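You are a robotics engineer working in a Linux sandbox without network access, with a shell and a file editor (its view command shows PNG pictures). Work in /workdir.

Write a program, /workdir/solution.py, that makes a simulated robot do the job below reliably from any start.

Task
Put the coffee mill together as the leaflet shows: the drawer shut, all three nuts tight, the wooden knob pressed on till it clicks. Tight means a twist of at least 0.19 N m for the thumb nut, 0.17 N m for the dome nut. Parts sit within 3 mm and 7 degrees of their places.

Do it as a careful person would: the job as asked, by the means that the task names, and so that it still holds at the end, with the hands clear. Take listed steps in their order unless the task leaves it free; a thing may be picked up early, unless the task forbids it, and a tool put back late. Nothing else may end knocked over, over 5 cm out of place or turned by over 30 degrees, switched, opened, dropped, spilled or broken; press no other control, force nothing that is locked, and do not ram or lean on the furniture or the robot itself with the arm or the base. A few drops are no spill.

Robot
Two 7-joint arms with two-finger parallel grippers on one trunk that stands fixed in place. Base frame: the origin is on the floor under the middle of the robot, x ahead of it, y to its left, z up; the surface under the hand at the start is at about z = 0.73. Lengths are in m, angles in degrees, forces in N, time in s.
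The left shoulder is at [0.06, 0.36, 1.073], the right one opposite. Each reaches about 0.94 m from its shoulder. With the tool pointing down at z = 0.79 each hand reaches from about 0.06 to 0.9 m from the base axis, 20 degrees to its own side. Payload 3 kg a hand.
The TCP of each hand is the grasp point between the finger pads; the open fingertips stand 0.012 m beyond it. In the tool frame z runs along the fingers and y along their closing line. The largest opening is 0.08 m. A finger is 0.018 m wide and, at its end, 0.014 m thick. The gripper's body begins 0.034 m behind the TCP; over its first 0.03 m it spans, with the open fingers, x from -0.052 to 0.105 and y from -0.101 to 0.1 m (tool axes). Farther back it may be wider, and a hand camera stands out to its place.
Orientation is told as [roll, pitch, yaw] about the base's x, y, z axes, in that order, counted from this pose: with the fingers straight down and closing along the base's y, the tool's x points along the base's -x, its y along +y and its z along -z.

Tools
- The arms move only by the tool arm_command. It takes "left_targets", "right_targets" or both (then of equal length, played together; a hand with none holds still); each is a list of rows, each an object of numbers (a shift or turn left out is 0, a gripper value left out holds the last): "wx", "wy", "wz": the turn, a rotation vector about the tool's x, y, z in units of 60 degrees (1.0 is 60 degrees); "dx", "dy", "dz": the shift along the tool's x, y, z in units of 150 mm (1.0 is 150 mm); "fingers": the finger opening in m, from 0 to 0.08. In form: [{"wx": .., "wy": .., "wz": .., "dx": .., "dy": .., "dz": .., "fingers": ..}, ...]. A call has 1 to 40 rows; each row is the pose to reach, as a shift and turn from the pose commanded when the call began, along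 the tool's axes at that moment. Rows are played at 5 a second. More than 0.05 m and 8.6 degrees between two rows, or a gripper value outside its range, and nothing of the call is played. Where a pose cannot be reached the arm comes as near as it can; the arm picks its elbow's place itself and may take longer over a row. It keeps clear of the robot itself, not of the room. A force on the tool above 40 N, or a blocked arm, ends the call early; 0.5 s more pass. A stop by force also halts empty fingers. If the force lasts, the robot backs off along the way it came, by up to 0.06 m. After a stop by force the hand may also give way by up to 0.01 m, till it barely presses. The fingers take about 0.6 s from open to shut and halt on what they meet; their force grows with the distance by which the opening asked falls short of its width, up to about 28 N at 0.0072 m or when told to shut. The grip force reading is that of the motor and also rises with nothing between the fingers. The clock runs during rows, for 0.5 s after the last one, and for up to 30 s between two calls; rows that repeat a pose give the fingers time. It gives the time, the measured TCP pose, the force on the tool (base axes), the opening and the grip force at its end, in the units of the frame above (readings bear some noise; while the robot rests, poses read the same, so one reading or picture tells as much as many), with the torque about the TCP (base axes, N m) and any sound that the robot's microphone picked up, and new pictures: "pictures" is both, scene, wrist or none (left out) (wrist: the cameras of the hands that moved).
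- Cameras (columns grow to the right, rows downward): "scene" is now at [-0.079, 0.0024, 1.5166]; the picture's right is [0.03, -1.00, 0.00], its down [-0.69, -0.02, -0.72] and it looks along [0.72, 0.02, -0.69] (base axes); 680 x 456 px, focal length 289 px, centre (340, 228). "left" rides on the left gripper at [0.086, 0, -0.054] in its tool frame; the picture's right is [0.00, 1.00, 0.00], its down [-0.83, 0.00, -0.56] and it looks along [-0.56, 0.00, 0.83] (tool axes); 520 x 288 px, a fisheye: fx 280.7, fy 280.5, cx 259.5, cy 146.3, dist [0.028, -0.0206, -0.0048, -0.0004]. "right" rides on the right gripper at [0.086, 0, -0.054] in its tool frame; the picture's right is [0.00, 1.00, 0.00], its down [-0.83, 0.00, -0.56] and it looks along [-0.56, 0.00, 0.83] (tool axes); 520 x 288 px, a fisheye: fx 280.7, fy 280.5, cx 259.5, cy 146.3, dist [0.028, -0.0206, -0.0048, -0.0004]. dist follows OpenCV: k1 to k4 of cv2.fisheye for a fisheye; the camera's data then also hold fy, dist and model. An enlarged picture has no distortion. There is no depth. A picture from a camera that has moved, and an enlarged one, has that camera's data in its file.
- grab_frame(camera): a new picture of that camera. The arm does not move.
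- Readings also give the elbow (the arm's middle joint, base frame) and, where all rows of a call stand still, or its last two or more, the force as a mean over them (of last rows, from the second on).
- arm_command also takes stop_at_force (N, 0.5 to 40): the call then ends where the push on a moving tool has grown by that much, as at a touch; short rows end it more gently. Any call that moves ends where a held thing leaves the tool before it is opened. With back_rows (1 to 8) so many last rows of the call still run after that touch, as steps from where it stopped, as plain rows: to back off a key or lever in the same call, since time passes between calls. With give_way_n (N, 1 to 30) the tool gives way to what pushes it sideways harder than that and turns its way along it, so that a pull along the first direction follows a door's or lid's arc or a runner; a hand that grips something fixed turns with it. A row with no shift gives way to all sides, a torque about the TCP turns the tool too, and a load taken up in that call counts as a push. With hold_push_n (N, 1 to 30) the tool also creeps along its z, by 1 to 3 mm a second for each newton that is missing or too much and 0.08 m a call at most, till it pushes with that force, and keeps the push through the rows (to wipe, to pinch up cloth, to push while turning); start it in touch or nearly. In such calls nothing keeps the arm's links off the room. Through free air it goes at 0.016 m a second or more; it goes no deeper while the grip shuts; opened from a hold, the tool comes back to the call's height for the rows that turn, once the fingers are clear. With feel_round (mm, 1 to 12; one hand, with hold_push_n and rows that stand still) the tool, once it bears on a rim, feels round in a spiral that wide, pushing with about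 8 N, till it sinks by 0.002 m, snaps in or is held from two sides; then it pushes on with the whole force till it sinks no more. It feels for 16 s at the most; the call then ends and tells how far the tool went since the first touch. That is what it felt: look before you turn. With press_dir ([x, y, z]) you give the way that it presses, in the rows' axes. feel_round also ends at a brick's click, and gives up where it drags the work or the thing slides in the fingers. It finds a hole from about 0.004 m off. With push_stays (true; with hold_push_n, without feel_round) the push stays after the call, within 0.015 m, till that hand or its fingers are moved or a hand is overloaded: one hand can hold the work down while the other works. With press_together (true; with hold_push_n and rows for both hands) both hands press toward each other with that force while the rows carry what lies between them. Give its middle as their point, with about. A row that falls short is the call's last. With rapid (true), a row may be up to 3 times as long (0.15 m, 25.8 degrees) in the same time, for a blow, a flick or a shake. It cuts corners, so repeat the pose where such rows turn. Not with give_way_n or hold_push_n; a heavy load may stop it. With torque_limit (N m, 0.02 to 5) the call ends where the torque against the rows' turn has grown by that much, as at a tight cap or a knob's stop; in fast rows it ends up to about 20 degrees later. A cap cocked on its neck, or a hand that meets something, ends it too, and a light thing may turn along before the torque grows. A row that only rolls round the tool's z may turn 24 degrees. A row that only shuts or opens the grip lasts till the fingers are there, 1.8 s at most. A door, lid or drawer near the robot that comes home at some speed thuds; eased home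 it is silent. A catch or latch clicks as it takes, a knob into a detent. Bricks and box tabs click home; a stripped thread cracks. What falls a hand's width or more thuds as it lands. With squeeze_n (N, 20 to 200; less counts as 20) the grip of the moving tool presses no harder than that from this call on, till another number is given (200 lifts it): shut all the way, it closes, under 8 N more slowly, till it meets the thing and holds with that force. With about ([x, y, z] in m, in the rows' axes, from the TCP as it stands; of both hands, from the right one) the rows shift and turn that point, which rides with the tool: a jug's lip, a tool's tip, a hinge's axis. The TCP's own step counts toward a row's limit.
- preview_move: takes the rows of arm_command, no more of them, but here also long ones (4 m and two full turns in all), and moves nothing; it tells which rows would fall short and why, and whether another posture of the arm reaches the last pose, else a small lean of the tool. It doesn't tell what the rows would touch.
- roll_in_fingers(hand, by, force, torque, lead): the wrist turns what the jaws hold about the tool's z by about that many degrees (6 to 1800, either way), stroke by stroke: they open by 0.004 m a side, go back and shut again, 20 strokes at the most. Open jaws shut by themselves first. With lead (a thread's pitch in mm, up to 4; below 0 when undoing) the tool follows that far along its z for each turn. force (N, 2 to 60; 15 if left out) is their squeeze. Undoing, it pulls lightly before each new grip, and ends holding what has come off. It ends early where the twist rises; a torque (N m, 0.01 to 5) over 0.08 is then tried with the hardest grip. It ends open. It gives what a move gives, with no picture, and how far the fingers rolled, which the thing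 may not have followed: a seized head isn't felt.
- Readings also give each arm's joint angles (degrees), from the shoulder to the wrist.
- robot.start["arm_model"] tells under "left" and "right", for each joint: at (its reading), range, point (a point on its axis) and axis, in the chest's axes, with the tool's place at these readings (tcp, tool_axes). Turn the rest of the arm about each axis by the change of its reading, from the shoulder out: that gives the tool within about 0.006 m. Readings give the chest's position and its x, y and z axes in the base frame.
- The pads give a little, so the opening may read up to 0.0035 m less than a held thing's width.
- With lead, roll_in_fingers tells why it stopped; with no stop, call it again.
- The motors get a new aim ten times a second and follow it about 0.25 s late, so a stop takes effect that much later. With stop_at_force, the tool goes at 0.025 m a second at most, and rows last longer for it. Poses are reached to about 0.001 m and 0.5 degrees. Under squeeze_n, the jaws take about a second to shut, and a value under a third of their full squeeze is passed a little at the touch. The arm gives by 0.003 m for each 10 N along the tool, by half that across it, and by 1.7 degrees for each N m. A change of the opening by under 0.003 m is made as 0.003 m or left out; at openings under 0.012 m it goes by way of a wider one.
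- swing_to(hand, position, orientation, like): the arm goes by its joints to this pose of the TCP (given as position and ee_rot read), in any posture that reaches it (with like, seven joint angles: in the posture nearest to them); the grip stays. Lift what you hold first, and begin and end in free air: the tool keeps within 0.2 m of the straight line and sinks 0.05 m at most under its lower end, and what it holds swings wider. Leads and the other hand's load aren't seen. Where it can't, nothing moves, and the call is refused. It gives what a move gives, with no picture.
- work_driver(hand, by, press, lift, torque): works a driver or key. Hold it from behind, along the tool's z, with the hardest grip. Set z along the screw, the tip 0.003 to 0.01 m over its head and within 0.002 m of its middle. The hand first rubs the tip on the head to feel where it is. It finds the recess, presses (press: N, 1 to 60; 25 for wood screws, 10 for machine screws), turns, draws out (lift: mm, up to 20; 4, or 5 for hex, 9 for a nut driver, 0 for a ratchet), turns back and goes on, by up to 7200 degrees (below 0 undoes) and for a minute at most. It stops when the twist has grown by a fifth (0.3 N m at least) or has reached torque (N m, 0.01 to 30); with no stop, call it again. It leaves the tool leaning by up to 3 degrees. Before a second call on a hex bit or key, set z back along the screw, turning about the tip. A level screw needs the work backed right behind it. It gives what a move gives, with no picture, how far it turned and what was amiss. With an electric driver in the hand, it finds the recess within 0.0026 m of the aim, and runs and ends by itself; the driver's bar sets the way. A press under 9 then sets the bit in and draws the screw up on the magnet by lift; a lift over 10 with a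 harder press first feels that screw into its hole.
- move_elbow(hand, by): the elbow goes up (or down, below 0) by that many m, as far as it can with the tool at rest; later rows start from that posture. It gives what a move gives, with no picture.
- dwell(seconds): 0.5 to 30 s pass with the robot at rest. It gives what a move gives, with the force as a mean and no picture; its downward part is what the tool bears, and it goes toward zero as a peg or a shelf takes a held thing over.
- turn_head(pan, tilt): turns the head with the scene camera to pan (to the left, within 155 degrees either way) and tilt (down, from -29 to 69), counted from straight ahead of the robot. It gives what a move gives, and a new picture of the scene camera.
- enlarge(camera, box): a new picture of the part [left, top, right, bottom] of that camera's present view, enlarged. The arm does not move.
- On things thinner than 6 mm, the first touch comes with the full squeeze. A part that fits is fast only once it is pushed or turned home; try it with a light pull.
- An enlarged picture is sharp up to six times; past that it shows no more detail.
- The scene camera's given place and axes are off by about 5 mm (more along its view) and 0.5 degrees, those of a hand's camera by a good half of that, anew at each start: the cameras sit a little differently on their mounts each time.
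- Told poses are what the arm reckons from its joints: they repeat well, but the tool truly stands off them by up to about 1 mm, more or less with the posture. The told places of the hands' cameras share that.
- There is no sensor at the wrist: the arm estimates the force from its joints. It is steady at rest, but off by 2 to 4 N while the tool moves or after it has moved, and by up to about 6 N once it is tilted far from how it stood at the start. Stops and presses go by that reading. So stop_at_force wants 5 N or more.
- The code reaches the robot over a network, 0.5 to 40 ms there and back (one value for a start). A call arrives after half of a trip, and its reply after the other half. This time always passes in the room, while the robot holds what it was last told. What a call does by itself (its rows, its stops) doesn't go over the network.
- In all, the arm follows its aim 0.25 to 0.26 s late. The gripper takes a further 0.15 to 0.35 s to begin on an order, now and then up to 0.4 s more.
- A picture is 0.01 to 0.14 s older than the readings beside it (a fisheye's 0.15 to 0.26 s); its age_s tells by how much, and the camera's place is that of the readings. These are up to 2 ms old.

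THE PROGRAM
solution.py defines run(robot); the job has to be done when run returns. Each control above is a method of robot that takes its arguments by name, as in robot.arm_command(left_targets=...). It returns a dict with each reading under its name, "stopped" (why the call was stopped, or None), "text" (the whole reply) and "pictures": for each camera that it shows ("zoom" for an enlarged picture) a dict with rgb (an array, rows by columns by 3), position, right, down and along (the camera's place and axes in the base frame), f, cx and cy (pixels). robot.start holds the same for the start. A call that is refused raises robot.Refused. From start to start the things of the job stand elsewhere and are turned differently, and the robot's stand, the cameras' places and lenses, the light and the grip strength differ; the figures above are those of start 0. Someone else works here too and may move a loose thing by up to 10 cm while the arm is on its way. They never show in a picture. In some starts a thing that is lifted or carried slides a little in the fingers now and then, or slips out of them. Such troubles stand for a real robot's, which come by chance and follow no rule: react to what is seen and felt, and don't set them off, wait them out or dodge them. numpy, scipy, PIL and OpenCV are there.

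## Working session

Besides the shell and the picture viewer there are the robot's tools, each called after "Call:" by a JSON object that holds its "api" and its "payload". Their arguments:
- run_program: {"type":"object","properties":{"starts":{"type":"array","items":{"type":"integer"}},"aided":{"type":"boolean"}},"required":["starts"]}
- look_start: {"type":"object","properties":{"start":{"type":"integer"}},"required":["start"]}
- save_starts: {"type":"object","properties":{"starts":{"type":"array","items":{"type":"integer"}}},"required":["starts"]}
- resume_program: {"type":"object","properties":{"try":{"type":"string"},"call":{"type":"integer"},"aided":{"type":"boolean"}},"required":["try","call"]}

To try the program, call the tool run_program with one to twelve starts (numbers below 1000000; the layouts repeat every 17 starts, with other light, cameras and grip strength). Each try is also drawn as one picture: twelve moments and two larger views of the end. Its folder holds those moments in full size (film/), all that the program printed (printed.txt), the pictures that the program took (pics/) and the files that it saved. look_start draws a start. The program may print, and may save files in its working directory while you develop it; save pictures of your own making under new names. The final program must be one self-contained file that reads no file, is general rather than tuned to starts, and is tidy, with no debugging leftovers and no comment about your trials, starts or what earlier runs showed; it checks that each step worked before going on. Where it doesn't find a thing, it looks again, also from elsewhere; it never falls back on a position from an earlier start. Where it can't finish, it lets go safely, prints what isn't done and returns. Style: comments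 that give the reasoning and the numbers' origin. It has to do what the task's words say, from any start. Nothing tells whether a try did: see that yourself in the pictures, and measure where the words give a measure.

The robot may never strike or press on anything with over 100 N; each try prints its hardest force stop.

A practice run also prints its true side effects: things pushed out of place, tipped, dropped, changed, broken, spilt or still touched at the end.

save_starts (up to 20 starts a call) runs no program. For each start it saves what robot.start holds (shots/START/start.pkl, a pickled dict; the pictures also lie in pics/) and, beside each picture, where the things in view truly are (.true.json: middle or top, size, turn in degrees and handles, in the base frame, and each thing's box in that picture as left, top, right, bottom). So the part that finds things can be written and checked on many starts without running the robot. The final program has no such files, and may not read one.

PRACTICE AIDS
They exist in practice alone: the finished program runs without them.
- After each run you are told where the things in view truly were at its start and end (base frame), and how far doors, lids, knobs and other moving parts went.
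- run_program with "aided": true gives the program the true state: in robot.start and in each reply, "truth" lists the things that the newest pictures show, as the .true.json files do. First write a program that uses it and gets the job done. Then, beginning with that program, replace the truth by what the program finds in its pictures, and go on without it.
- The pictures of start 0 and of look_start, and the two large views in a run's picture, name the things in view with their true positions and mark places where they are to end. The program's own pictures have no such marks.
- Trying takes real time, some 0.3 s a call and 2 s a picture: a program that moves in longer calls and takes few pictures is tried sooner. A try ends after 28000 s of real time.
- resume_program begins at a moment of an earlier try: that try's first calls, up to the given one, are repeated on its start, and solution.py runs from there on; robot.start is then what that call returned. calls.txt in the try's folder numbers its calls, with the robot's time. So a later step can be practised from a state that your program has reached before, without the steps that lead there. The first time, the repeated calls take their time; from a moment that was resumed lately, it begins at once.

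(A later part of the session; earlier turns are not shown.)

Call:
{"api": "run_program", "payload": {"starts": [0,1,15,12], "aided": true}}

```text
start 0: the program ran to its end; ended at 320 s after 195 calls; force stops 0; side effects: none; picture: runs/027_start0/film.png
truly, at the start (base frame, m): mill case middle [0.783, -0.041, 0.78], turned -117.0 degrees; mill drawer middle [0.632, 0.194, 0.753], turned -83.0 degrees; ring burr middle [0.616, -0.068, 0.742], turned -84.0 degrees; cone burr middle [0.604, -0.199, 0.787], turned -89.0 degrees; copper hopper middle [0.818, 0.169, 0.753], turned -71.0 degrees; brass bush middle [0.634, -0.135, 0.736], turned -117.0 degrees; setting ring middle [0.693, -0.293, 0.734], turned -83.0 degrees; steel collar middle [0.605, -0.297, 0.735], turned -72.0 degrees; crank middle [0.747, -0.256, 0.743], turned -93.0 degrees; thumb nut middle [0.596, 0.309, 0.741], turned -80.0 degrees; thumb nut middle [0.763, 0.297, 0.741], turned -89.0 degrees; dome nut middle [0.779, -0.36, 0.741], turned -83.0 degrees; wooden knob middle [0.927, -0.17, 0.75], turned -80.0 degrees
truly, at the end (base frame, m): mill case middle [0.653, 0.08, 0.78], turned -90.0 degrees; mill drawer middle [0.632, 0.08, 0.763], turned -90.0 degrees; ring burr middle [0.653, 0.08, 0.811], turned -108.0 degrees; cone burr middle [0.635, -0.014, 0.787], turned -176.0 degrees; copper hopper middle [0.818, 0.169, 0.753], turned -71.0 degrees; brass bush middle [0.634, -0.135, 0.736], turned -117.0 degrees; setting ring middle [0.693, -0.293, 0.734], turned -83.0 degrees; steel collar middle [0.605, -0.297, 0.735], turned -72.0 degrees; crank middle [0.747, -0.256, 0.743], turned -93.0 degrees; thumb nut middle [0.596, 0.309, 0.741], turned -80.0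 degrees; thumb nut middle [0.763, 0.297, 0.741], turned -89.0 degrees; dome nut middle [0.779, -0.36, 0.741], turned -83.0 degrees; wooden knob middle [0.927, -0.17, 0.75], turned -80.0 degrees; black lead middle [0.656, 0.534, 0.732]; black plug middle [0.778, 0.486, 0.736], turned -90.0 degrees
0.08, 0.811] yaw -18.0 tilt 0 [0.799, 0.823]
   T mill case [0.653, 0.08, 0.78] yaw 0.0 tilt 0 [0.73, 0.831]
== state 4 call 176 t 296.7 cpu 66
#5 fitting the cone burr
  take cone burr right t297 (603.96,-198.78,818.00 r[0.0, 0.0, 31.51])
  fit[30] cone (604.01,-199.20,730.31 r[0.0, 0.0, 0.74]) d[0.05, -0.42, 0.31] sup[0.81, 0.79]
  fit[31] cone (604.01,-199.20,730.31 r[0.0, 0.0, 0.76]) d[0.05, -0.42, 0.31] sup[0.82, 0.78]
  fit[32] cone (604.30,-198.73,729.93 r[0.0, 0.0, 0.76]) d[0.29, 0.47, -0.38] sup[0.78]
  taken gap 0.0097 28.7
  KEY t320.2 call 192 heard thud
the cone burr was not where it should be; trying again
  RECOVER t320 call 192
   T cone burr [0.634, -0.018, 0.788] yaw -86.0 tilt 3 [0.73, 0.846]
max(hand.gap, hand.opening), 3)
    ~~~~~~~~~~~~~~~~^^^^^^^^^^^^^^^^^^^^^^^^^^^^^^^^
  File "solution.py", line 787, in set_fingers
    return self.go(rest=rows, fingers=gap, **options)
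           ~~~~~~~^^^^^^^^^^^^^^^^^^^^^^^^^^^^^^^^^^^
  File "solution.py", line 1569, in go
    r=_go(self,*a,**k)
  File "solution.py", line 751, in go
    reply = self.link.call("arm_command", **{self.side + "_targets": self.rows(batch, fingers)}, **options)
  File "solution.py", line 1622, in call
    CALLS[0]+=1; r=_call(self,name,**k)
                   ~~~~~^^^^^^^^^^^^^^^
  File "solution.py", line 662, in call
    reply = getattr(self.robot, name)(**arguments)
           ~~~~~~~~~~~~^^
Refused: 0.0801 is not a number from 0 to 0.08

   T cone burr [0.634, -0.018, 0.788] yaw -86.0 tilt 3 [0.73, 0.846]
   T mill case [0.653, 0.08, 0.78] yaw 0.0 tilt 0 [0.73, 0.831]
   T brass bush [0.634, -0.135, 0.736] yaw -27.0 tilt 0 [0.73, 0.743]
   T ring burr [0.653, 0.08, 0.811] yaw -18.0 tilt 0 [0.799, 0.823]
   T wooden knob [0.927, -0.17, 0.75] yaw 10.0 tilt 0 [0.73, 0.77]
   T mill drawer [0.632, 0.08, 0.763] yaw 0.0 tilt 0 [0.74, 0.786]
   T setting ring [0.693, -0.293, 0.734] yaw 7.0 tilt 0 [0.73, 0.738]
   T copper hopper [0.818, 0.169, 0.753] yaw 19.0 tilt 0 [0.73, 0.777]
   T crank [0.747, -0.256, 0.743] yaw -3.0 tilt 0 [0.73, 0.756]
   T thumb nut [0.596, 0.309, 0.741] yaw 10.0 tilt 0 [0.73, 0.752]
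   T thumb nut [0.763, 0.297, 0.741] yaw 1.0 tilt 0 [0.73, 0.752]
   T dome nut [0.779, -0.36, 0.741] yaw 7.0 tilt 0 [0.73, 0.753]
   T steel collar [0.605, -0.297, 0.735] yaw 18.0 tilt 0 [0.73, 0.74]

start 1: the program ran to its end; ended at 594 s after 403 calls; force stops 7, the hardest at 101 N; side effects: mill burr is still touched; picture: runs/027_start1/film.png
truly, at the start (base frame, m): mill case middle [0.773, -0.035, 0.78], turned -112.0 degrees; mill drawer middle [0.639, 0.166, 0.753], turned -93.0 degrees; ring burr middle [0.591, -0.078, 0.742], turned -87.0 degrees; cone burr middle [0.586, -0.162, 0.787], turned -127.0 degrees; copper hopper middle [0.811, 0.218, 0.753], turned -69.0 degrees; brass bush middle [0.701, -0.209, 0.736], turned -74.0 degrees; setting ring middle [0.701, -0.263, 0.734], turned -90.0 degrees; steel collar middle [0.743, -0.332, 0.735], turned -84.0 degrees; crank middle [0.777, -0.215, 0.743], turned -65.0 degrees; thumb nut middle [0.62, 0.338, 0.741], turned -102.0 degrees; thumb nut middle [0.636, 0.284, 0.741], turned -59.0 degrees; dome nut middle [0.912, -0.351, 0.741], turned -126.0 degrees; wooden knob middle [0.878, -0.272, 0.75], turned -129.0 degrees
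truly, at the end (base frame, m): mill case middle [0.653, 0.08, 0.78], turned -90.0 degrees; mill drawer middle [0.632, 0.08, 0.763], turned -90.0 degrees; ring burr middle [0.652, 0.08, 0.811], turned -100.0 degrees; cone burr middle [0.648, 0.08, 0.893], turned -112.0 degrees; copper hopper middle [0.811, 0.218, 0.753], turned -69.0 degrees; brass bush middle [0.701, -0.209, 0.736], turned -74.0 degrees; setting ring middle [0.701, -0.263, 0.734], turned -90.0 degrees; steel collar middle [0.743, -0.332, 0.735], turned -84.0 degrees; crank middle [0.777, -0.215, 0.743], turned -65.0 degrees; thumb nut middle [0.62, 0.338, 0.741], turned -102.0 degrees; thumb nut middle [0.636, 0.284, 0.741], turned -59.0 degrees; dome nut middle [0.912, -0.351, 0.741], turned -126.0 degrees; wooden knob middle [0.878, -0.272, 0.75], turned -129.0 degrees; leaflet middle [1.045, 0.027, 0.863], turned -99.0 degrees
w's line, as far along as the tool got
  lowered cone burr: 4.67 above, F [-1.0, 0.8, -0.6]
  KEY t583.0 call 395 stops so far 7, the hardest at 101 N
  KEY t584.0 call 396 stops so far 7, the hardest at 101 N
  KEY t588.1 call 397 stops so far 7, the hardest at 101 N
  KEY t590.7 call 399 stops so far 7, the hardest at 101 N
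  fit[77] case (652.15,80.43,729.55 r[0.0, 0.0, 0.14]) d[-0.28, -0.86, 0.01] sup[0.88, 0.86]
  fit[78] case (652.15,80.43,729.55 r[0.0, 0.0, 0.14]) d[-0.28, 0.13, 0.01] sup[0.87, 0.86]
  KEY t593.7 call 401 stops so far 7, the hardest at 101 N
  load[79] cone burr (-24.09,1.74,-80.74 r[-5.65, 18.29, -23.39]) seen d [-0.04, 0.4, -0.02] [0.26, -0.08, -0.37] [0.48, 0.36, 0.38]  gap 0.0096
, CONE_SEAT, 8)),
                                                       ~~~~~~~~~~~~~^^^^^^^^^^^^^^^^^^^^^^^^^^^^^^^
  File "solution.py", line 1386, in fit_burr
    seat = self.put(hand, locate, entry)
  File "solution.py", line 1288, in put
    if self.lower(hand, seat, entry * MM, point) < SEATED:
       ~~~~~~~~~~^^^^^^^^^^^^^^^^^^^^^^^^^^^^^^^
  File "solution.py", line 1634, in lower
    r=_lower(self,hand,seat,*a,**k); print(f'  lowered {hand.part.name}: {r*1000:.2f} above, F',hand.read('contact_force')); return r
  File "solution.py", line 1247, in lower
    self.check_load(hand)
    ~~~~~~~~~~~~~~~^^^^^^
  File "solution.py", line 1604, in check_load
    try: return _inh(self,h)
                ~~~~^^^^^^^^
  File "solution.py", line 1173, in check_load
    raise Trouble(f"the {part.name} hangs askew in the fingers")
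<run_path>.Trouble: the cone burr hangs askew in the fingers

   T copper hopper [0.811, 0.218, 0.753] yaw 21.0 tilt 0 [0.73, 0.777]
   T brass bush [0.701, -0.209, 0.736] yaw 16.0 tilt 0 [0.73, 0.743]
   T setting ring [0.701, -0.263, 0.734] yaw 0.0 tilt 0 [0.73, 0.738]
   T wooden knob [0.878, -0.272, 0.75] yaw -39.0 tilt 0 [0.73, 0.77]
   T mill case [0.653, 0.08, 0.78] yaw 0.0 tilt 0 [0.73, 0.831]
   T ring burr [0.652, 0.08, 0.811] yaw -10.0 tilt 0 [0.799, 0.823]
   T steel collar [0.743, -0.332, 0.735] yaw 6.0 tilt 0 [0.73, 0.74]
   T cone burr [0.648, 0.08, 0.893] yaw -22.0 tilt 14 [0.833, 0.953]
   T dome nut [0.912, -0.351, 0.741] yaw -36.0 tilt 0 [0.73, 0.753]
   T thumb nut [0.62, 0.338, 0.741] yaw -12.0 tilt 0 [0.73, 0.752]
   T thumb nut [0.636, 0.284, 0.741] yaw 31.0 tilt 0 [0.73, 0.752]
   T mill drawer [0.632, 0.08, 0.763] yaw 0.0 tilt 0 [0.74, 0.786]
   T crank [0.777, -0.215, 0.743] yaw 25.0 tilt 0 [0.73, 0.756]

start 15: the program ran to its end; ended at 195 s after 112 calls; force stops 0; side effects: none; picture: runs/027_start15/film.png
truly, at the start (base frame, m): mill case middle [0.785, 0.012, 0.78], turned -89.0 degrees; mill drawer middle [0.661, 0.169, 0.753], turned -92.0 degrees; ring burr middle [0.631, -0.159, 0.742], turned -71.0 degrees; cone burr middle [0.645, -0.338, 0.787], turned -79.0 degrees; copper hopper middle [0.833, 0.21, 0.753], turned -97.0 degrees; brass bush middle [0.759, -0.093, 0.736], turned -109.0 degrees; setting ring middle [0.713, -0.262, 0.734], turned -68.0 degrees; steel collar middle [0.722, -0.352, 0.735], turned -103.0 degrees; crank middle [0.792, -0.224, 0.743], turned -114.0 degrees; thumb nut middle [0.606, 0.298, 0.741], turned -95.0 degrees; thumb nut middle [0.698, 0.326, 0.741], turned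 -65.0 degrees; dome nut middle [0.795, -0.338, 0.741], turned -121.0 degrees; wooden knob middle [0.902, -0.199, 0.75], turned -71.0 degrees
truly, at the end (base frame, m): mill case middle [0.651, 0.04, 0.78], turned -90.0 degrees; mill drawer middle [0.63, 0.04, 0.763], turned -90.0 degrees; ring burr middle [0.631, -0.159, 0.742], turned -71.0 degrees; cone burr middle [0.645, -0.338, 0.787], turned -79.0 degrees; copper hopper middle [0.833, 0.21, 0.753], turned -97.0 degrees; brass bush middle [0.759, -0.093, 0.736], turned -109.0 degrees; setting ring middle [0.713, -0.262, 0.734], turned -68.0 degrees; steel collar middle [0.722, -0.352, 0.735], turned -103.0 degrees; crank middle [0.792, -0.224, 0.743], turned -114.0 degrees; thumb nut middle [0.606, 0.298, 0.741], turned -95.0 degrees; thumb nut middle [0.698, 0.326, 0.741], turned -65.0 degrees; dome nut middle [0.795, -0.338, 0.741], turned -121.0 degrees; wooden knob middle [0.902, -0.199, 0.75], turned -71.0 degrees
0.0, 0.03]) d[-0.58, -0.15, -0.12] sup[0.79, 0.75]
  fit[15] case (648.60,40.51,729.87 r[0.0, 0.0, 0.02]) d[-1.57, 0.84, -0.13] sup[0.78, 0.75]
  load[16] drawer (-36.77,-51.97,-27.24 r[-0.06, 15.0, 0.13]) seen d [-0.27, 0.36, -0.38] [0.06, -0.04, -0.32] [0.75, 0.79, 0.78] SLID gap 0.0046
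  fit[17] case (646.18,42.37,729.08 r[0.0, 0.0, -1.25]) d[-2.41, 1.85, -0.8] sup[0.97]
  fit[18] case (649.26,40.40,729.56 r[0.0, 0.0, -0.12]) d[1.67, -0.12, -0.31] sup[0.64]
  fit[19] case (649.50,40.37,729.52 r[0.0, 0.0, -0.14]) d[0.91, -0.15, -0.36] sup[0.67]
  fit[20] drawer (583.19,41.35,740.26 r[0.0, 0.0, 0.15]) d[-1.31, 0.82, 0.75] sup[0.55]
the drawer does not sit in its place; trying again
  RECOVER t194 call 109
max(hand.gap, hand.opening), 3)
    ~~~~~~~~~~~~~~~~^^^^^^^^^^^^^^^^^^^^^^^^^^^^^^^^
  File "solution.py", line 787, in set_fingers
    return self.go(rest=rows, fingers=gap, **options)
           ~~~~~~~^^^^^^^^^^^^^^^^^^^^^^^^^^^^^^^^^^^
  File "solution.py", line 1569, in go
    r=_go(self,*a,**k)
  File "solution.py", line 751, in go
    reply = self.link.call("arm_command", **{self.side + "_targets": self.rows(batch, fingers)}, **options)
  File "solution.py", line 1622, in call
    CALLS[0]+=1; r=_call(self,name,**k)
                   ~~~~~^^^^^^^^^^^^^^^
  File "solution.py", line 662, in call
    reply = getattr(self.robot, name)(**arguments)
           ~~~~~~~~~~~~^^
Refused: 0.0802 is not a number from 0 to 0.08

   T thumb nut [0.606, 0.298, 0.741] yaw -5.0 tilt 0 [0.73, 0.752]
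   T thumb nut [0.698, 0.326, 0.741] yaw 25.0 tilt 0 [0.73, 0.752]
   T mill drawer [0.63, 0.04, 0.763] yaw 0.0 tilt 0 [0.74, 0.786]
   T cone burr [0.645, -0.338, 0.787] yaw 11.0 tilt 0 [0.73, 0.844]
   T ring burr [0.631, -0.159, 0.742] yaw 19.0 tilt 0 [0.73, 0.754]
   T setting ring [0.713, -0.262, 0.734] yaw 22.0 tilt 0 [0.73, 0.738]
   T mill case [0.651, 0.04, 0.78] yaw 0.0 tilt 0 [0.73, 0.831]
   T dome nut [0.795, -0.338, 0.741] yaw -31.0 tilt 0 [0.73, 0.753]
   T brass bush [0.759, -0.093, 0.736] yaw -19.0 tilt 0 [0.73, 0.743]
   T wooden knob [0.902, -0.199, 0.75] yaw 19.0 tilt 0 [0.73, 0.77]
   T steel collar [0.722, -0.352, 0.735] yaw -13.0 tilt 0 [0.73, 0.74]
   T crank [0.792, -0.224, 0.743] yaw -24.0 tilt 0 [0.73, 0.756]
   T copper hopper [0.833, 0.21, 0.753] yaw -7.0 tilt 0 [0.73, 0.777]

start 12: the program did not end by itself; ended at 48 s after 23 calls; force stops 0; side effects: none; picture: runs/027_start12/film.png
truly, at the start (base frame, m): mill case middle [0.773, -0.026, 0.78], turned -87.0 degrees; mill drawer middle [0.636, 0.144, 0.753], turned -77.0 degrees; ring burr middle [0.584, -0.113, 0.742], turned -103.0 degrees; cone burr middle [0.623, -0.258, 0.787], turned -102.0 degrees; copper hopper middle [0.808, 0.236, 0.753], turned -80.0 degrees; brass bush middle [0.821, -0.134, 0.736], turned -98.0 degrees; setting ring middle [0.635, -0.183, 0.734], turned -89.0 degrees; steel collar middle [0.7, -0.311, 0.735], turned -73.0 degrees; crank middle [0.88, -0.117, 0.743], turned -90.0 degrees; thumb nut middle [0.703, 0.359, 0.741], turned -129.0 degrees; thumb nut middle [0.694, 0.279, 0.741], turned -88.0 degrees; dome nut middle [0.806, -0.259, 0.741], turned -113.0 degrees; wooden knob middle [0.796, -0.191, 0.75],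 turned -88.0 degrees
truly, at the end (base frame, m): mill case middle [0.773, -0.026, 0.78], turned -87.0 degrees; mill drawer middle [0.636, 0.144, 0.753], turned -77.0 degrees; ring burr middle [0.584, -0.113, 0.742], turned -103.0 degrees; cone burr middle [0.623, -0.258, 0.787], turned -102.0 degrees; copper hopper middle [0.808, 0.236, 0.753], turned -80.0 degrees; brass bush middle [0.821, -0.134, 0.736], turned -98.0 degrees; setting ring middle [0.635, -0.183, 0.734], turned -89.0 degrees; steel collar middle [0.7, -0.311, 0.735], turned -73.0 degrees; crank middle [0.88, -0.117, 0.743], turned -90.0 degrees; thumb nut middle [0.703, 0.359, 0.741], turned -129.0 degrees; thumb nut middle [0.694, 0.279, 0.741], turned -88.0 degrees; dome nut middle [0.806, -0.259, 0.741], turned -113.0 degrees; wooden knob middle [0.796, -0.191, 0.75], turned -88.0 degrees; black plug middle [0.778, 0.486, 0.736], turned -90.0 degrees; black lead middle [0.656, 0.534, 0.732]; black plug middle [0.777, 0.582, 0.736], turned -90.0 degrees
#0 finding the parts
  survey t15 ['ring burr 5', 'cone burr 5', 'brass bush 6', 'setting ring 6', 'steel collar 5', 'crank 6', 'dome nut 6', 'wooden knob 6']
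```

```bash
cd /workdir; free -m; cat /sys/fs/cgroup/memory.max /sys/fs/cgroup/memory.peak /sys/fs/cgroup/memory.events 2>/dev/null; tail -3 runs/027_start12/calls.txt | cut -c1-200; cat runs/027_start12/printed.txt | tail; echo ======; grep -v "KEY.*stops so far" runs/027_start1/printed.txt | cut -c1-190 | sed -n '1,400p' | awk '/#5 /{f=1} f' | head -90
```

```text
               total        used        free      shared  buff/cache   available
Mem:            3984         338        3632          13         233        3646
Swap:              0           0           0
21 15.1 s enlarge
22 15.2 s enlarge
23 47.9 s arm_command
#0 finding the parts
  survey t15 ['ring burr 5', 'cone burr 5', 'brass bush 6', 'setting ring 6', 'steel collar 5', 'crank 6', 'dome nut 6', 'wooden knob 6']
======
#5 fitting the cone burr
  take cone burr right t436 (586.03,-160.39,818.00 r[0.0, 0.0, 20.78])
  fit[50] cone (585.93,-161.39,730.19 r[0.0, 0.0, -0.17]) d[0.9, -0.0, 0.19] sup[0.71, 0.78]
  fit[51] cone (585.93,-161.39,730.18 r[0.0, 0.0, -0.19]) d[-0.1, -1.0, 0.18] sup[0.7, 0.78]
  fit[52] cone (586.31,-161.22,730.07 r[0.0, 0.0, -0.17]) d[0.38, 0.17, -0.12] sup[0.81]
  taken gap 0.0101 29.8
  fit[53] case (653.17,80.25,729.82 r[0.0, 0.0, 0.15]) d[0.01, 0.4, 0.07] sup[0.94, 0.92]
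  fit[54] case (653.16,80.25,729.82 r[0.0, 0.0, 0.15]) d[0.0, 0.4, 0.07] sup[0.94, 0.93]
a hand did not get where it was sent; trying again
  RECOVER t465 call 301
  fit[56] case (653.01,80.12,729.67 r[0.0, 0.0, 0.14]) d[-0.15, -0.12, -0.14] sup[0.87, 0.93]
  fit[57] case (653.01,80.12,729.67 r[0.0, 0.0, 0.14]) d[-0.15, -0.13, -0.14] sup[0.87, 0.94]
a hand did not get where it was sent; trying again
  RECOVER t479 call 311
  fit[59] case (652.88,80.36,729.59 r[0.0, 0.0, 0.17]) d[-0.13, 0.24, -0.08] sup[0.94, 0.94]
  fit[60] case (652.88,80.36,729.59 r[0.0, 0.0, 0.17]) d[-0.13, 0.24, -0.08] sup[0.94, 0.94]
a hand did not get where it was sent; trying again
  RECOVER t493 call 321
  fit[62] case (652.78,80.19,729.68 r[0.0, 0.0, 0.2]) d[-0.1, -0.17, 0.08] sup[0.93, 0.95]
  fit[63] case (652.78,80.19,729.68 r[0.0, 0.0, 0.21]) d[-0.1, -0.17, 0.08] sup[0.93, 0.95]
  load[64] cone burr (0.09,0.46,-87.91 r[0.28, 0.11, -21.07]) seen d [0.01, -0.42, 0.15] [-0.28, 0.26, -0.01] [0.6, 0.62, 0.49]  gap 0.0101
  STOP r t509 (655.60,80.00,900.10 r[-0.3, -0.7, 21.1]) F[0.9, -1.5, 0.7] T[0.07, 0.28, 0.01] gap 0.0101 30.1 stopped in row 2 (right hand): the force on the tool passed its limit at 41 N (t
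  STOP r t512 (654.60,80.30,900.40 r[-0.3, -0.8, 20.9]) F[0.7, -2.2, 1.8] T[0.14, 0.16, -0.05] gap 0.0101 29.9 stopped in row 2 (right hand): the force on the tool passed its limit at 44 N (
  STOP r t514 (653.90,80.00,900.60 r[0.0, -0.5, 21.2]) F[2.7, -2.4, 2.7] T[0.18, 0.02, -0.1] gap 0.0101 29.8 stopped in row 3 (right hand): the force on the tool changed by as much as was as
  lowered cone burr: 20.02 above, F [2.7, -2.4, 2.7]
  fit[65] case (652.87,80.31,729.73 r[0.0, 0.0, 0.16]) d[0.1, 0.12, 0.05] sup[0.95, 0.96]
  fit[66] case (652.87,80.31,729.73 r[0.0, 0.0, 0.16]) d[0.1, 0.13, 0.05] sup[0.95, 0.96]
  load[67] cone burr (0.09,0.46,-87.91 r[0.28, 0.11, -21.07]) seen d [-0.18, -0.19, -0.07] [-0.06, -1.07, -0.01] [0.61, 0.61, 0.45] SLID gap 0.0101
  STOP r t528 (656.80,81.60,899.80 r[-0.2, 0.6, 21.2]) F[0.8, -1.3, 3.2] T[0.06, 0.3, -0.1] gap 0.0101 30.5 stopped in row 2 (right hand): the force on the tool passed its limit at 43 N (the
  STOP r t530 (656.40,81.30,900.00 r[-0.2, 0.4, 21.1]) F[3.6, -0.2, 2.4] T[0.03, 0.32, 0.04] gap 0.0101 29.7 stopped in row 2 (right hand): the force on the tool passed its limit at 42 N (th
  STOP r t532 (656.60,81.30,899.90 r[-0.1, 0.4, 21.1]) F[3.6, -0.6, 1.2] T[0.04, 0.31, 0.07] gap 0.0101 29.9 stopped in row 3 (right hand): the force on the tool changed by as much as was as
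  lowered cone burr: 19.19 above, F [3.6, -0.6, 1.2]
  fit[68] case (652.53,80.36,729.71 r[0.0, 0.0, 0.19]) d[0.66, 0.05, -0.01] sup[0.92, 0.97]
  fit[69] case (652.53,80.36,729.71 r[0.0, 0.0, 0.19]) d[-0.34, 0.05, -0.02] sup[0.92, 0.97]
  STOP r t542 (653.80,80.50,900.10 r[-0.2, 1.4, 21.3]) F[-0.5, -1.2, 1.0] T[-0.02, -0.12, -0.16] gap 0.0101 29.8 stopped in row 5 (right hand): the force on the tool passed its limit at 101 
a hand did not get where it was sent; trying again
  RECOVER t542 call 361
  fit[71] case (652.78,80.19,729.50 r[0.0, 0.0, 0.16]) d[0.25, -0.17, -0.21] sup[0.87, 0.97]
  fit[72] case (652.78,80.19,729.50 r[0.0, 0.0, 0.16]) d[0.25, -0.17, -0.21] sup[0.87, 0.97]
  load[73] cone burr (-0.10,0.27,-87.98 r[0.61, -0.91, -21.08]) seen d [-13.17, 1.02, 2.06] [1.14, 14.2, -0.82] [0.42, 0.6, 0.56] SLID gap 0.0101
  STOP r t559 (649.40,79.60,899.70 r[-1.4, -14.0, 22.3]) F[1.6, -0.5, 4.0] T[0.04, 0.13, -0.11] gap 0.0101 30.0 stopped in row 2 (right hand): the force on the tool passed its limit at 49 N 
  STOP r t562 (647.80,79.00,900.00 r[-1.2, -13.9, 22.0]) F[0.7, -0.6, 4.2] T[-0.09, 0.08, 0.09] gap 0.0101 30.0 stopped in row 2 (right hand): the force on the tool passed its limit at 49 N 
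  STOP r t563 (648.00,79.00,899.90 r[-1.2, -13.8, 22.0]) F[1.1, -0.9, 4.3] T[-0.1, 0.06, 0.09] gap 0.0101 29.9 stopped in row 3 (right hand): the force on the tool changed by as much as was 
  lowered cone burr: 20.79 above, F [1.1, -0.9, 4.3]
  fit[74] case (652.43,80.30,729.54 r[0.0, 0.0, 0.16]) d[0.66, 0.11, 0.03] sup[0.9, 0.91]
  fit[75] case (652.44,80.30,729.54 r[0.0, 0.0, 0.16]) d[-0.34, 0.11, 0.03] sup[0.9, 0.91]
  load[76] cone burr (-13.27,1.29,-85.92 r[-3.6, 12.71, -22.34]) seen d [-10.82, 0.46, 5.18] [0.35, 5.92, -0.5] [0.47, 0.69, 0.7] SLID gap 0.0096
  STOP r t582 (649.10,79.70,881.40 r[-2.0, -19.0, 22.8]) F[-1.0, 0.8, -0.6] T[-0.1, 0.09, -0.01] gap 0.0096 30.1 stopped in row 3 (right hand): the force on the tool changed by as much as wa
  lowered cone burr: 4.67 above, F [-1.0, 0.8, -0.6]
  fit[77] case (652.15,80.43,729.55 r[0.0, 0.0, 0.14]) d[-0.28, -0.86, 0.01] sup[0.88, 0.86]
  fit[78] case (652.15,80.43,729.55 r[0.0, 0.0, 0.14]) d[-0.28, 0.13, 0.01] sup[0.87, 0.86]
  load[79] cone burr (-24.09,1.74,-80.74 r[-5.65, 18.29, -23.39]) seen d [-0.04, 0.4, -0.02] [0.26, -0.08, -0.37] [0.48, 0.36, 0.38]  gap 0.0096
, CONE_SEAT, 8)),
                                                       ~~~~~~~~~~~~~^^^^^^^^^^^^^^^^^^^^^^^^^^^^^^^
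  File "solution.py", line 1386, in fit_burr
    seat = self.put(hand, locate, entry)
  File "solution.py", line 1288, in put
    if self.lower(hand, seat, entry * MM, point) < SEATED:
       ~~~~~~~~~~^^^^^^^^^^^^^^^^^^^^^^^^^^^^^^^
  File "solution.py", line 1634, in lower
    r=_lower(self,hand,seat,*a,**k); print(f'  lowered {hand.part.name}: {r*1000:.2f} above, F',hand.read('contact_force')); return r
  File "solution.py", line 1247, in lower
    self.check_load(hand)
    ~~~~~~~~~~~~~~~^^^^^^
  File "solution.py", line 1604, in check_load
    try: return _inh(self,h)
                ~~~~^^^^^^^^
  File "solution.py", line 1173, in check_load
    raise Trouble(f"the {part.name} hangs askew in the fingers")
<run_path>.Trouble: the cone burr hangs askew in the fingers

   T copper hopper [0.811, 0.218, 0.753] yaw 21.0 tilt 0 [0.73, 0.777]
   T brass bush [0.701, -0.209, 0.736] yaw 16.0 tilt 0 [0.73, 0.743]
   T setting ring [0.701, -0.263, 0.734] yaw 0.0 tilt 0 [0.73, 0.738]
   T wooden knob [0.878, -0.272, 0.75] yaw -39.0 tilt 0 [0.73, 0.77]
   T mill case [0.653, 0.08, 0.78] yaw 0.0 tilt 0 [0.73, 0.831]
   T ring burr [0.652, 0.08, 0.811] yaw -10.0 tilt 0 [0.799, 0.823]
   T steel collar [0.743, -0.332, 0.735] yaw 6.0 tilt 0 [0.73, 0.74]
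   T cone burr [0.648, 0.08, 0.893] yaw -22.0 tilt 14 [0.833, 0.953]
   T dome nut [0.912, -0.351, 0.741] yaw -36.0 tilt 0 [0.73, 0.753]
   T thumb nut [0.62, 0.338, 0.741] yaw -12.0 tilt 0 [0.73, 0.752]
   T thumb nut [0.636, 0.284, 0.741] yaw 31.0 tilt 0 [0.73, 0.752]
   T mill drawer [0.632, 0.08, 0.763] yaw 0.0 tilt 0 [0.74, 0.786]
   T crank [0.777, -0.215, 0.743] yaw 25.0 tilt 0 [0.73, 0.756]
```

```bash
cd /workdir; cut -c1-170 runs/027_start0/printed.txt | head -70; sed -n '186,195p' runs/027_start0/calls.txt | cut -c1-220
```

```text
#0 finding the parts
  survey t14 ['drawer 5']
  elbow left [0.31, 0.37, 1.28] -> [0.3, 0.35, 1.29] 1.0s
  elbow left [0.25, 0.4, 1.33] -> [0.25, 0.38, 1.34] 1.0s
  fit[5] drawer (588.69,189.17,730.00 r[0.01, -0.02, 6.59]) d[-3.47, -2.64, 0.0] sup[0.94, 0.75, 0.9, 0.87, 0.87] mount (2.18,-1.65,-3.94 r[0.01, -0.17, -0.2])
  elbow right [0.31, -0.31, 1.28] -> [0.3, -0.3, 1.28] 0.9s
  elbow right [0.31, -0.34, 1.28] -> [0.29, -0.3, 1.3] 1.2s
  elbow right [0.27, -0.33, 1.32] -> [0.26, -0.31, 1.33] 1.1s
  fit[6] ring (615.81,-67.45,730.00 r[-0.02, -0.01, 0.0]) d[-1.3, -3.7, 0.0] sup[0.97, 0.97, 0.8, 0.96, 0.68] mount (-2.73,2.11,-0.01 r[-0.05, 0.15, -0.39])
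== state 0 call 51 t 100.9 cpu 49
#1 setting up the case
  take drawer left t101 (610.99,244.18,766.00 r[0.0, -15.0, 6.55])
  fit[7] drawer (588.69,189.21,730.09 r[0.0, 0.0, 6.56]) d[0.6, -0.27, 0.09] sup[0.89]
  fit[8] drawer (588.70,189.20,730.09 r[0.0, 0.0, 6.56]) d[-0.39, -0.27, 0.09] sup[0.89]
  fit[9] drawer (588.60,189.10,730.27 r[0.0, 0.0, 6.56]) d[-0.09, -0.11, 0.18] sup[0.87]
  taken gap 0.0048 27.7
  take case right t132 (762.57,-79.59,819.00 r[0.0, 0.0, -27.01])
  fit[10] case (782.53,-40.38,729.93 r[0.0, 0.0, -27.02]) d[-0.26, -0.43, -0.07] sup[0.94]
  fit[11] case (782.53,-40.38,729.93 r[0.0, 0.0, -27.02]) d[-0.25, -0.43, -0.07] sup[0.94]
  fit[12] case (783.22,-40.55,729.83 r[0.0, 0.0, -27.02]) d[0.69, -0.17, -0.1] sup[0.91]
  taken gap 0.0485 28.6
  load[13] case (-0.35,44.81,-88.92 r[0.2, -0.0, 0.08]) seen d [0.2, 0.33, -0.2] [-0.31, 0.03, 0.05] [0.8, 0.79, 0.78] SLID gap 0.0485
  lowered case: -0.09 above, F [0.1, -0.3, -0.3]
   T mill case [0.65, 0.08, 0.78] yaw 0.0 tilt 0 [0.73, 0.831]
== state 1 call 87 t 160.7 cpu 58
#2 shutting the drawer in the case
  fit[14] case (650.96,79.82,729.88 r[0.0, 0.0, -0.21]) d[0.56, -0.26, -0.12] sup[0.74, 0.8]
  fit[15] case (650.96,79.82,729.89 r[0.0, 0.0, -0.21]) d[1.55, -0.26, -0.11] sup[0.74, 0.8]
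  load[16] drawer (-35.82,-51.83,-27.32 r[-0.01, 15.1, -0.05]) seen d [-0.12, -0.01, -0.74] [0.07, -0.43, 0.07] [0.81, 0.82, 0.85] SLID gap 0.0048
  fit[17] case (648.43,81.80,729.11 r[0.0, 0.0, -1.19]) d[-2.54, 1.98, -0.77] sup[1.0]
  elbow left [0.25, 0.35, 1.34] -> [0.24, 0.33, 1.34] 1.0s
  fit[18] case (654.25,80.33,729.74 r[0.0, 0.0, -0.41]) d[2.29, 0.51, -0.14] sup[0.68]
  fit[19] case (654.16,80.24,729.76 r[0.0, 0.0, -0.49]) d[3.19, 0.42, -0.11] sup[0.7]
  fit[20] drawer (590.22,80.55,739.34 r[0.0, 0.0, -0.31]) d[1.06, -0.25, -0.43] sup[1.0]
   T mill drawer [0.632, 0.08, 0.763] yaw 0.0 tilt 0 [0.74, 0.786]
   T mill case [0.653, 0.08, 0.78] yaw 0.0 tilt 0 [0.73, 0.831]
== state 2 call 114 t 197.7 cpu 61
#3 checking the cameras
  elbow left [0.23, 0.33, 1.35] -> [0.2, 0.29, 1.36] 1.5s
  elbow left [0.32, 0.34, 1.27] -> [0.3, 0.3, 1.28] 1.2s
  elbow left [0.26, 0.35, 1.33] -> [0.25, 0.33, 1.33] 1.0s
  fit[21] case (653.58,80.12,729.76 r[0.01, -0.01, -0.1]) d[-0.58, -0.12, 0.0] sup[0.91, 0.94, 0.86, 0.95, 0.95] mount (0.11,0.37,-0.85 r[-0.1, 0.05, -0.15])
  elbow right [0.34, -0.25, 1.2] -> [0.32, -0.23, 1.22] 1.1s
  elbow right [0.32, -0.24, 1.23] -> [0.3, -0.21, 1.25] 1.2s
  fit[22] case (653.26,79.99,729.76 r[0.0, -0.02, -0.12]) d[0.68, -1.13, 0.0] sup[0.7, 0.91, 0.84, 0.93, 0.91] mount (-0.17,0.54,-0.40 r[0.13, 0.03, 0.04])
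== state 3 call 144 t 251.2 cpu 64
#4 fitting the ring burr
  take ring burr right t251 (615.32,-67.51,759.50 r[0.0, 0.0, 57.78])
  elbow right [0.25, -0.19, 1.28] -> [0.26, -0.22, 1.29] 1.1s
  fit[23] ring (615.70,-67.42,730.06 r[0.0, 0.0, 0.0]) d[0.39, -0.91, 0.06] sup[0.94, 0.97]
  fit[24] ring (615.70,-67.42,730.06 r[0.0, 0.0, 0.0]) d[0.39, 0.09, 0.06] sup[0.94, 0.97]
  fit[25] ring (615.92,-67.42,730.31 r[0.0, 0.0, 0.0]) d[0.22, -0.0, 0.25] sup[0.92]
  taken gap 0.053 27.7
  fit[26] case (653.19,80.23,729.75 r[0.0, 0.0, -0.11]) d[0.93, 1.24, -0.01] sup[0.9, 0.8]
  fit[27] case (653.19,80.23,729.75 r[0.0, 0.0, -0.11]) d[-0.07, 0.24, -0.02] sup[0.88, 0.8]
  load[28] ring burr (0.16,0.10,-29.64 r[0.11, 0.17, -57.6]) seen d [-0.14, -0.2, -0.24] [-0.12, 0.01, -0.0] [0.91, 0.94, 0.9]  gap 0.0524
  STOP r t293 (653.30,79.90,829.30 r[0.1, 0.0, 29.9]) F[-0.2, 0.0, 3.0] T[0.13, 0.14, 0.11] gap 0.0524 26.4 stopped in row 7 (right hand): the force on the tool changed b
  lowered ring burr: 0.91 above, F [-0.2, 0.0, 3.0]
  fit[29] ring (653.59,79.85,799.27 r[0.0, 0.0, -27.6]) d[0.4, -0.38, 0.52] sup[0.98]
   T ring burr [0.653, 0.08, 0.811] yaw -18.0 tilt 0 [0.799, 0.823]
   T mill case [0.653, 0.08, 0.78] yaw 0.0 tilt 0 [0.73, 0.831]
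== state 4 call 176 t 296.7 cpu 66
#5 fitting the cone burr
  take cone burr right t297 (603.96,-198.78,818.00 r[0.0, 0.0, 31.51])
  fit[30] cone (604.01,-199.20,730.31 r[0.0, 0.0, 0.74]) d[0.05, -0.42, 0.31] sup[0.81, 0.79]
  fit[31] cone (604.01,-199.20,730.31 r[0.0, 0.0, 0.76]) d[0.05, -0.42, 0.31] sup[0.82, 0.78]
  fit[32] cone (604.30,-198.73,729.93 r[0.0, 0.0, 0.76]) d[0.29, 0.47, -0.38] sup[0.78]
  taken gap 0.0097 28.7
  KEY t320.2 call 192 heard thud
the cone burr was not where it should be; trying again
186 311.4 s arm_command
187 312.3 s arm_command
188 313.2 s arm_command
189 315.4 s arm_command
190 316.3 s arm_command
191 317.5 s arm_command
192 320.2 s arm_command
193 320.2 s enlarge
194 320.2 s enlarge
```

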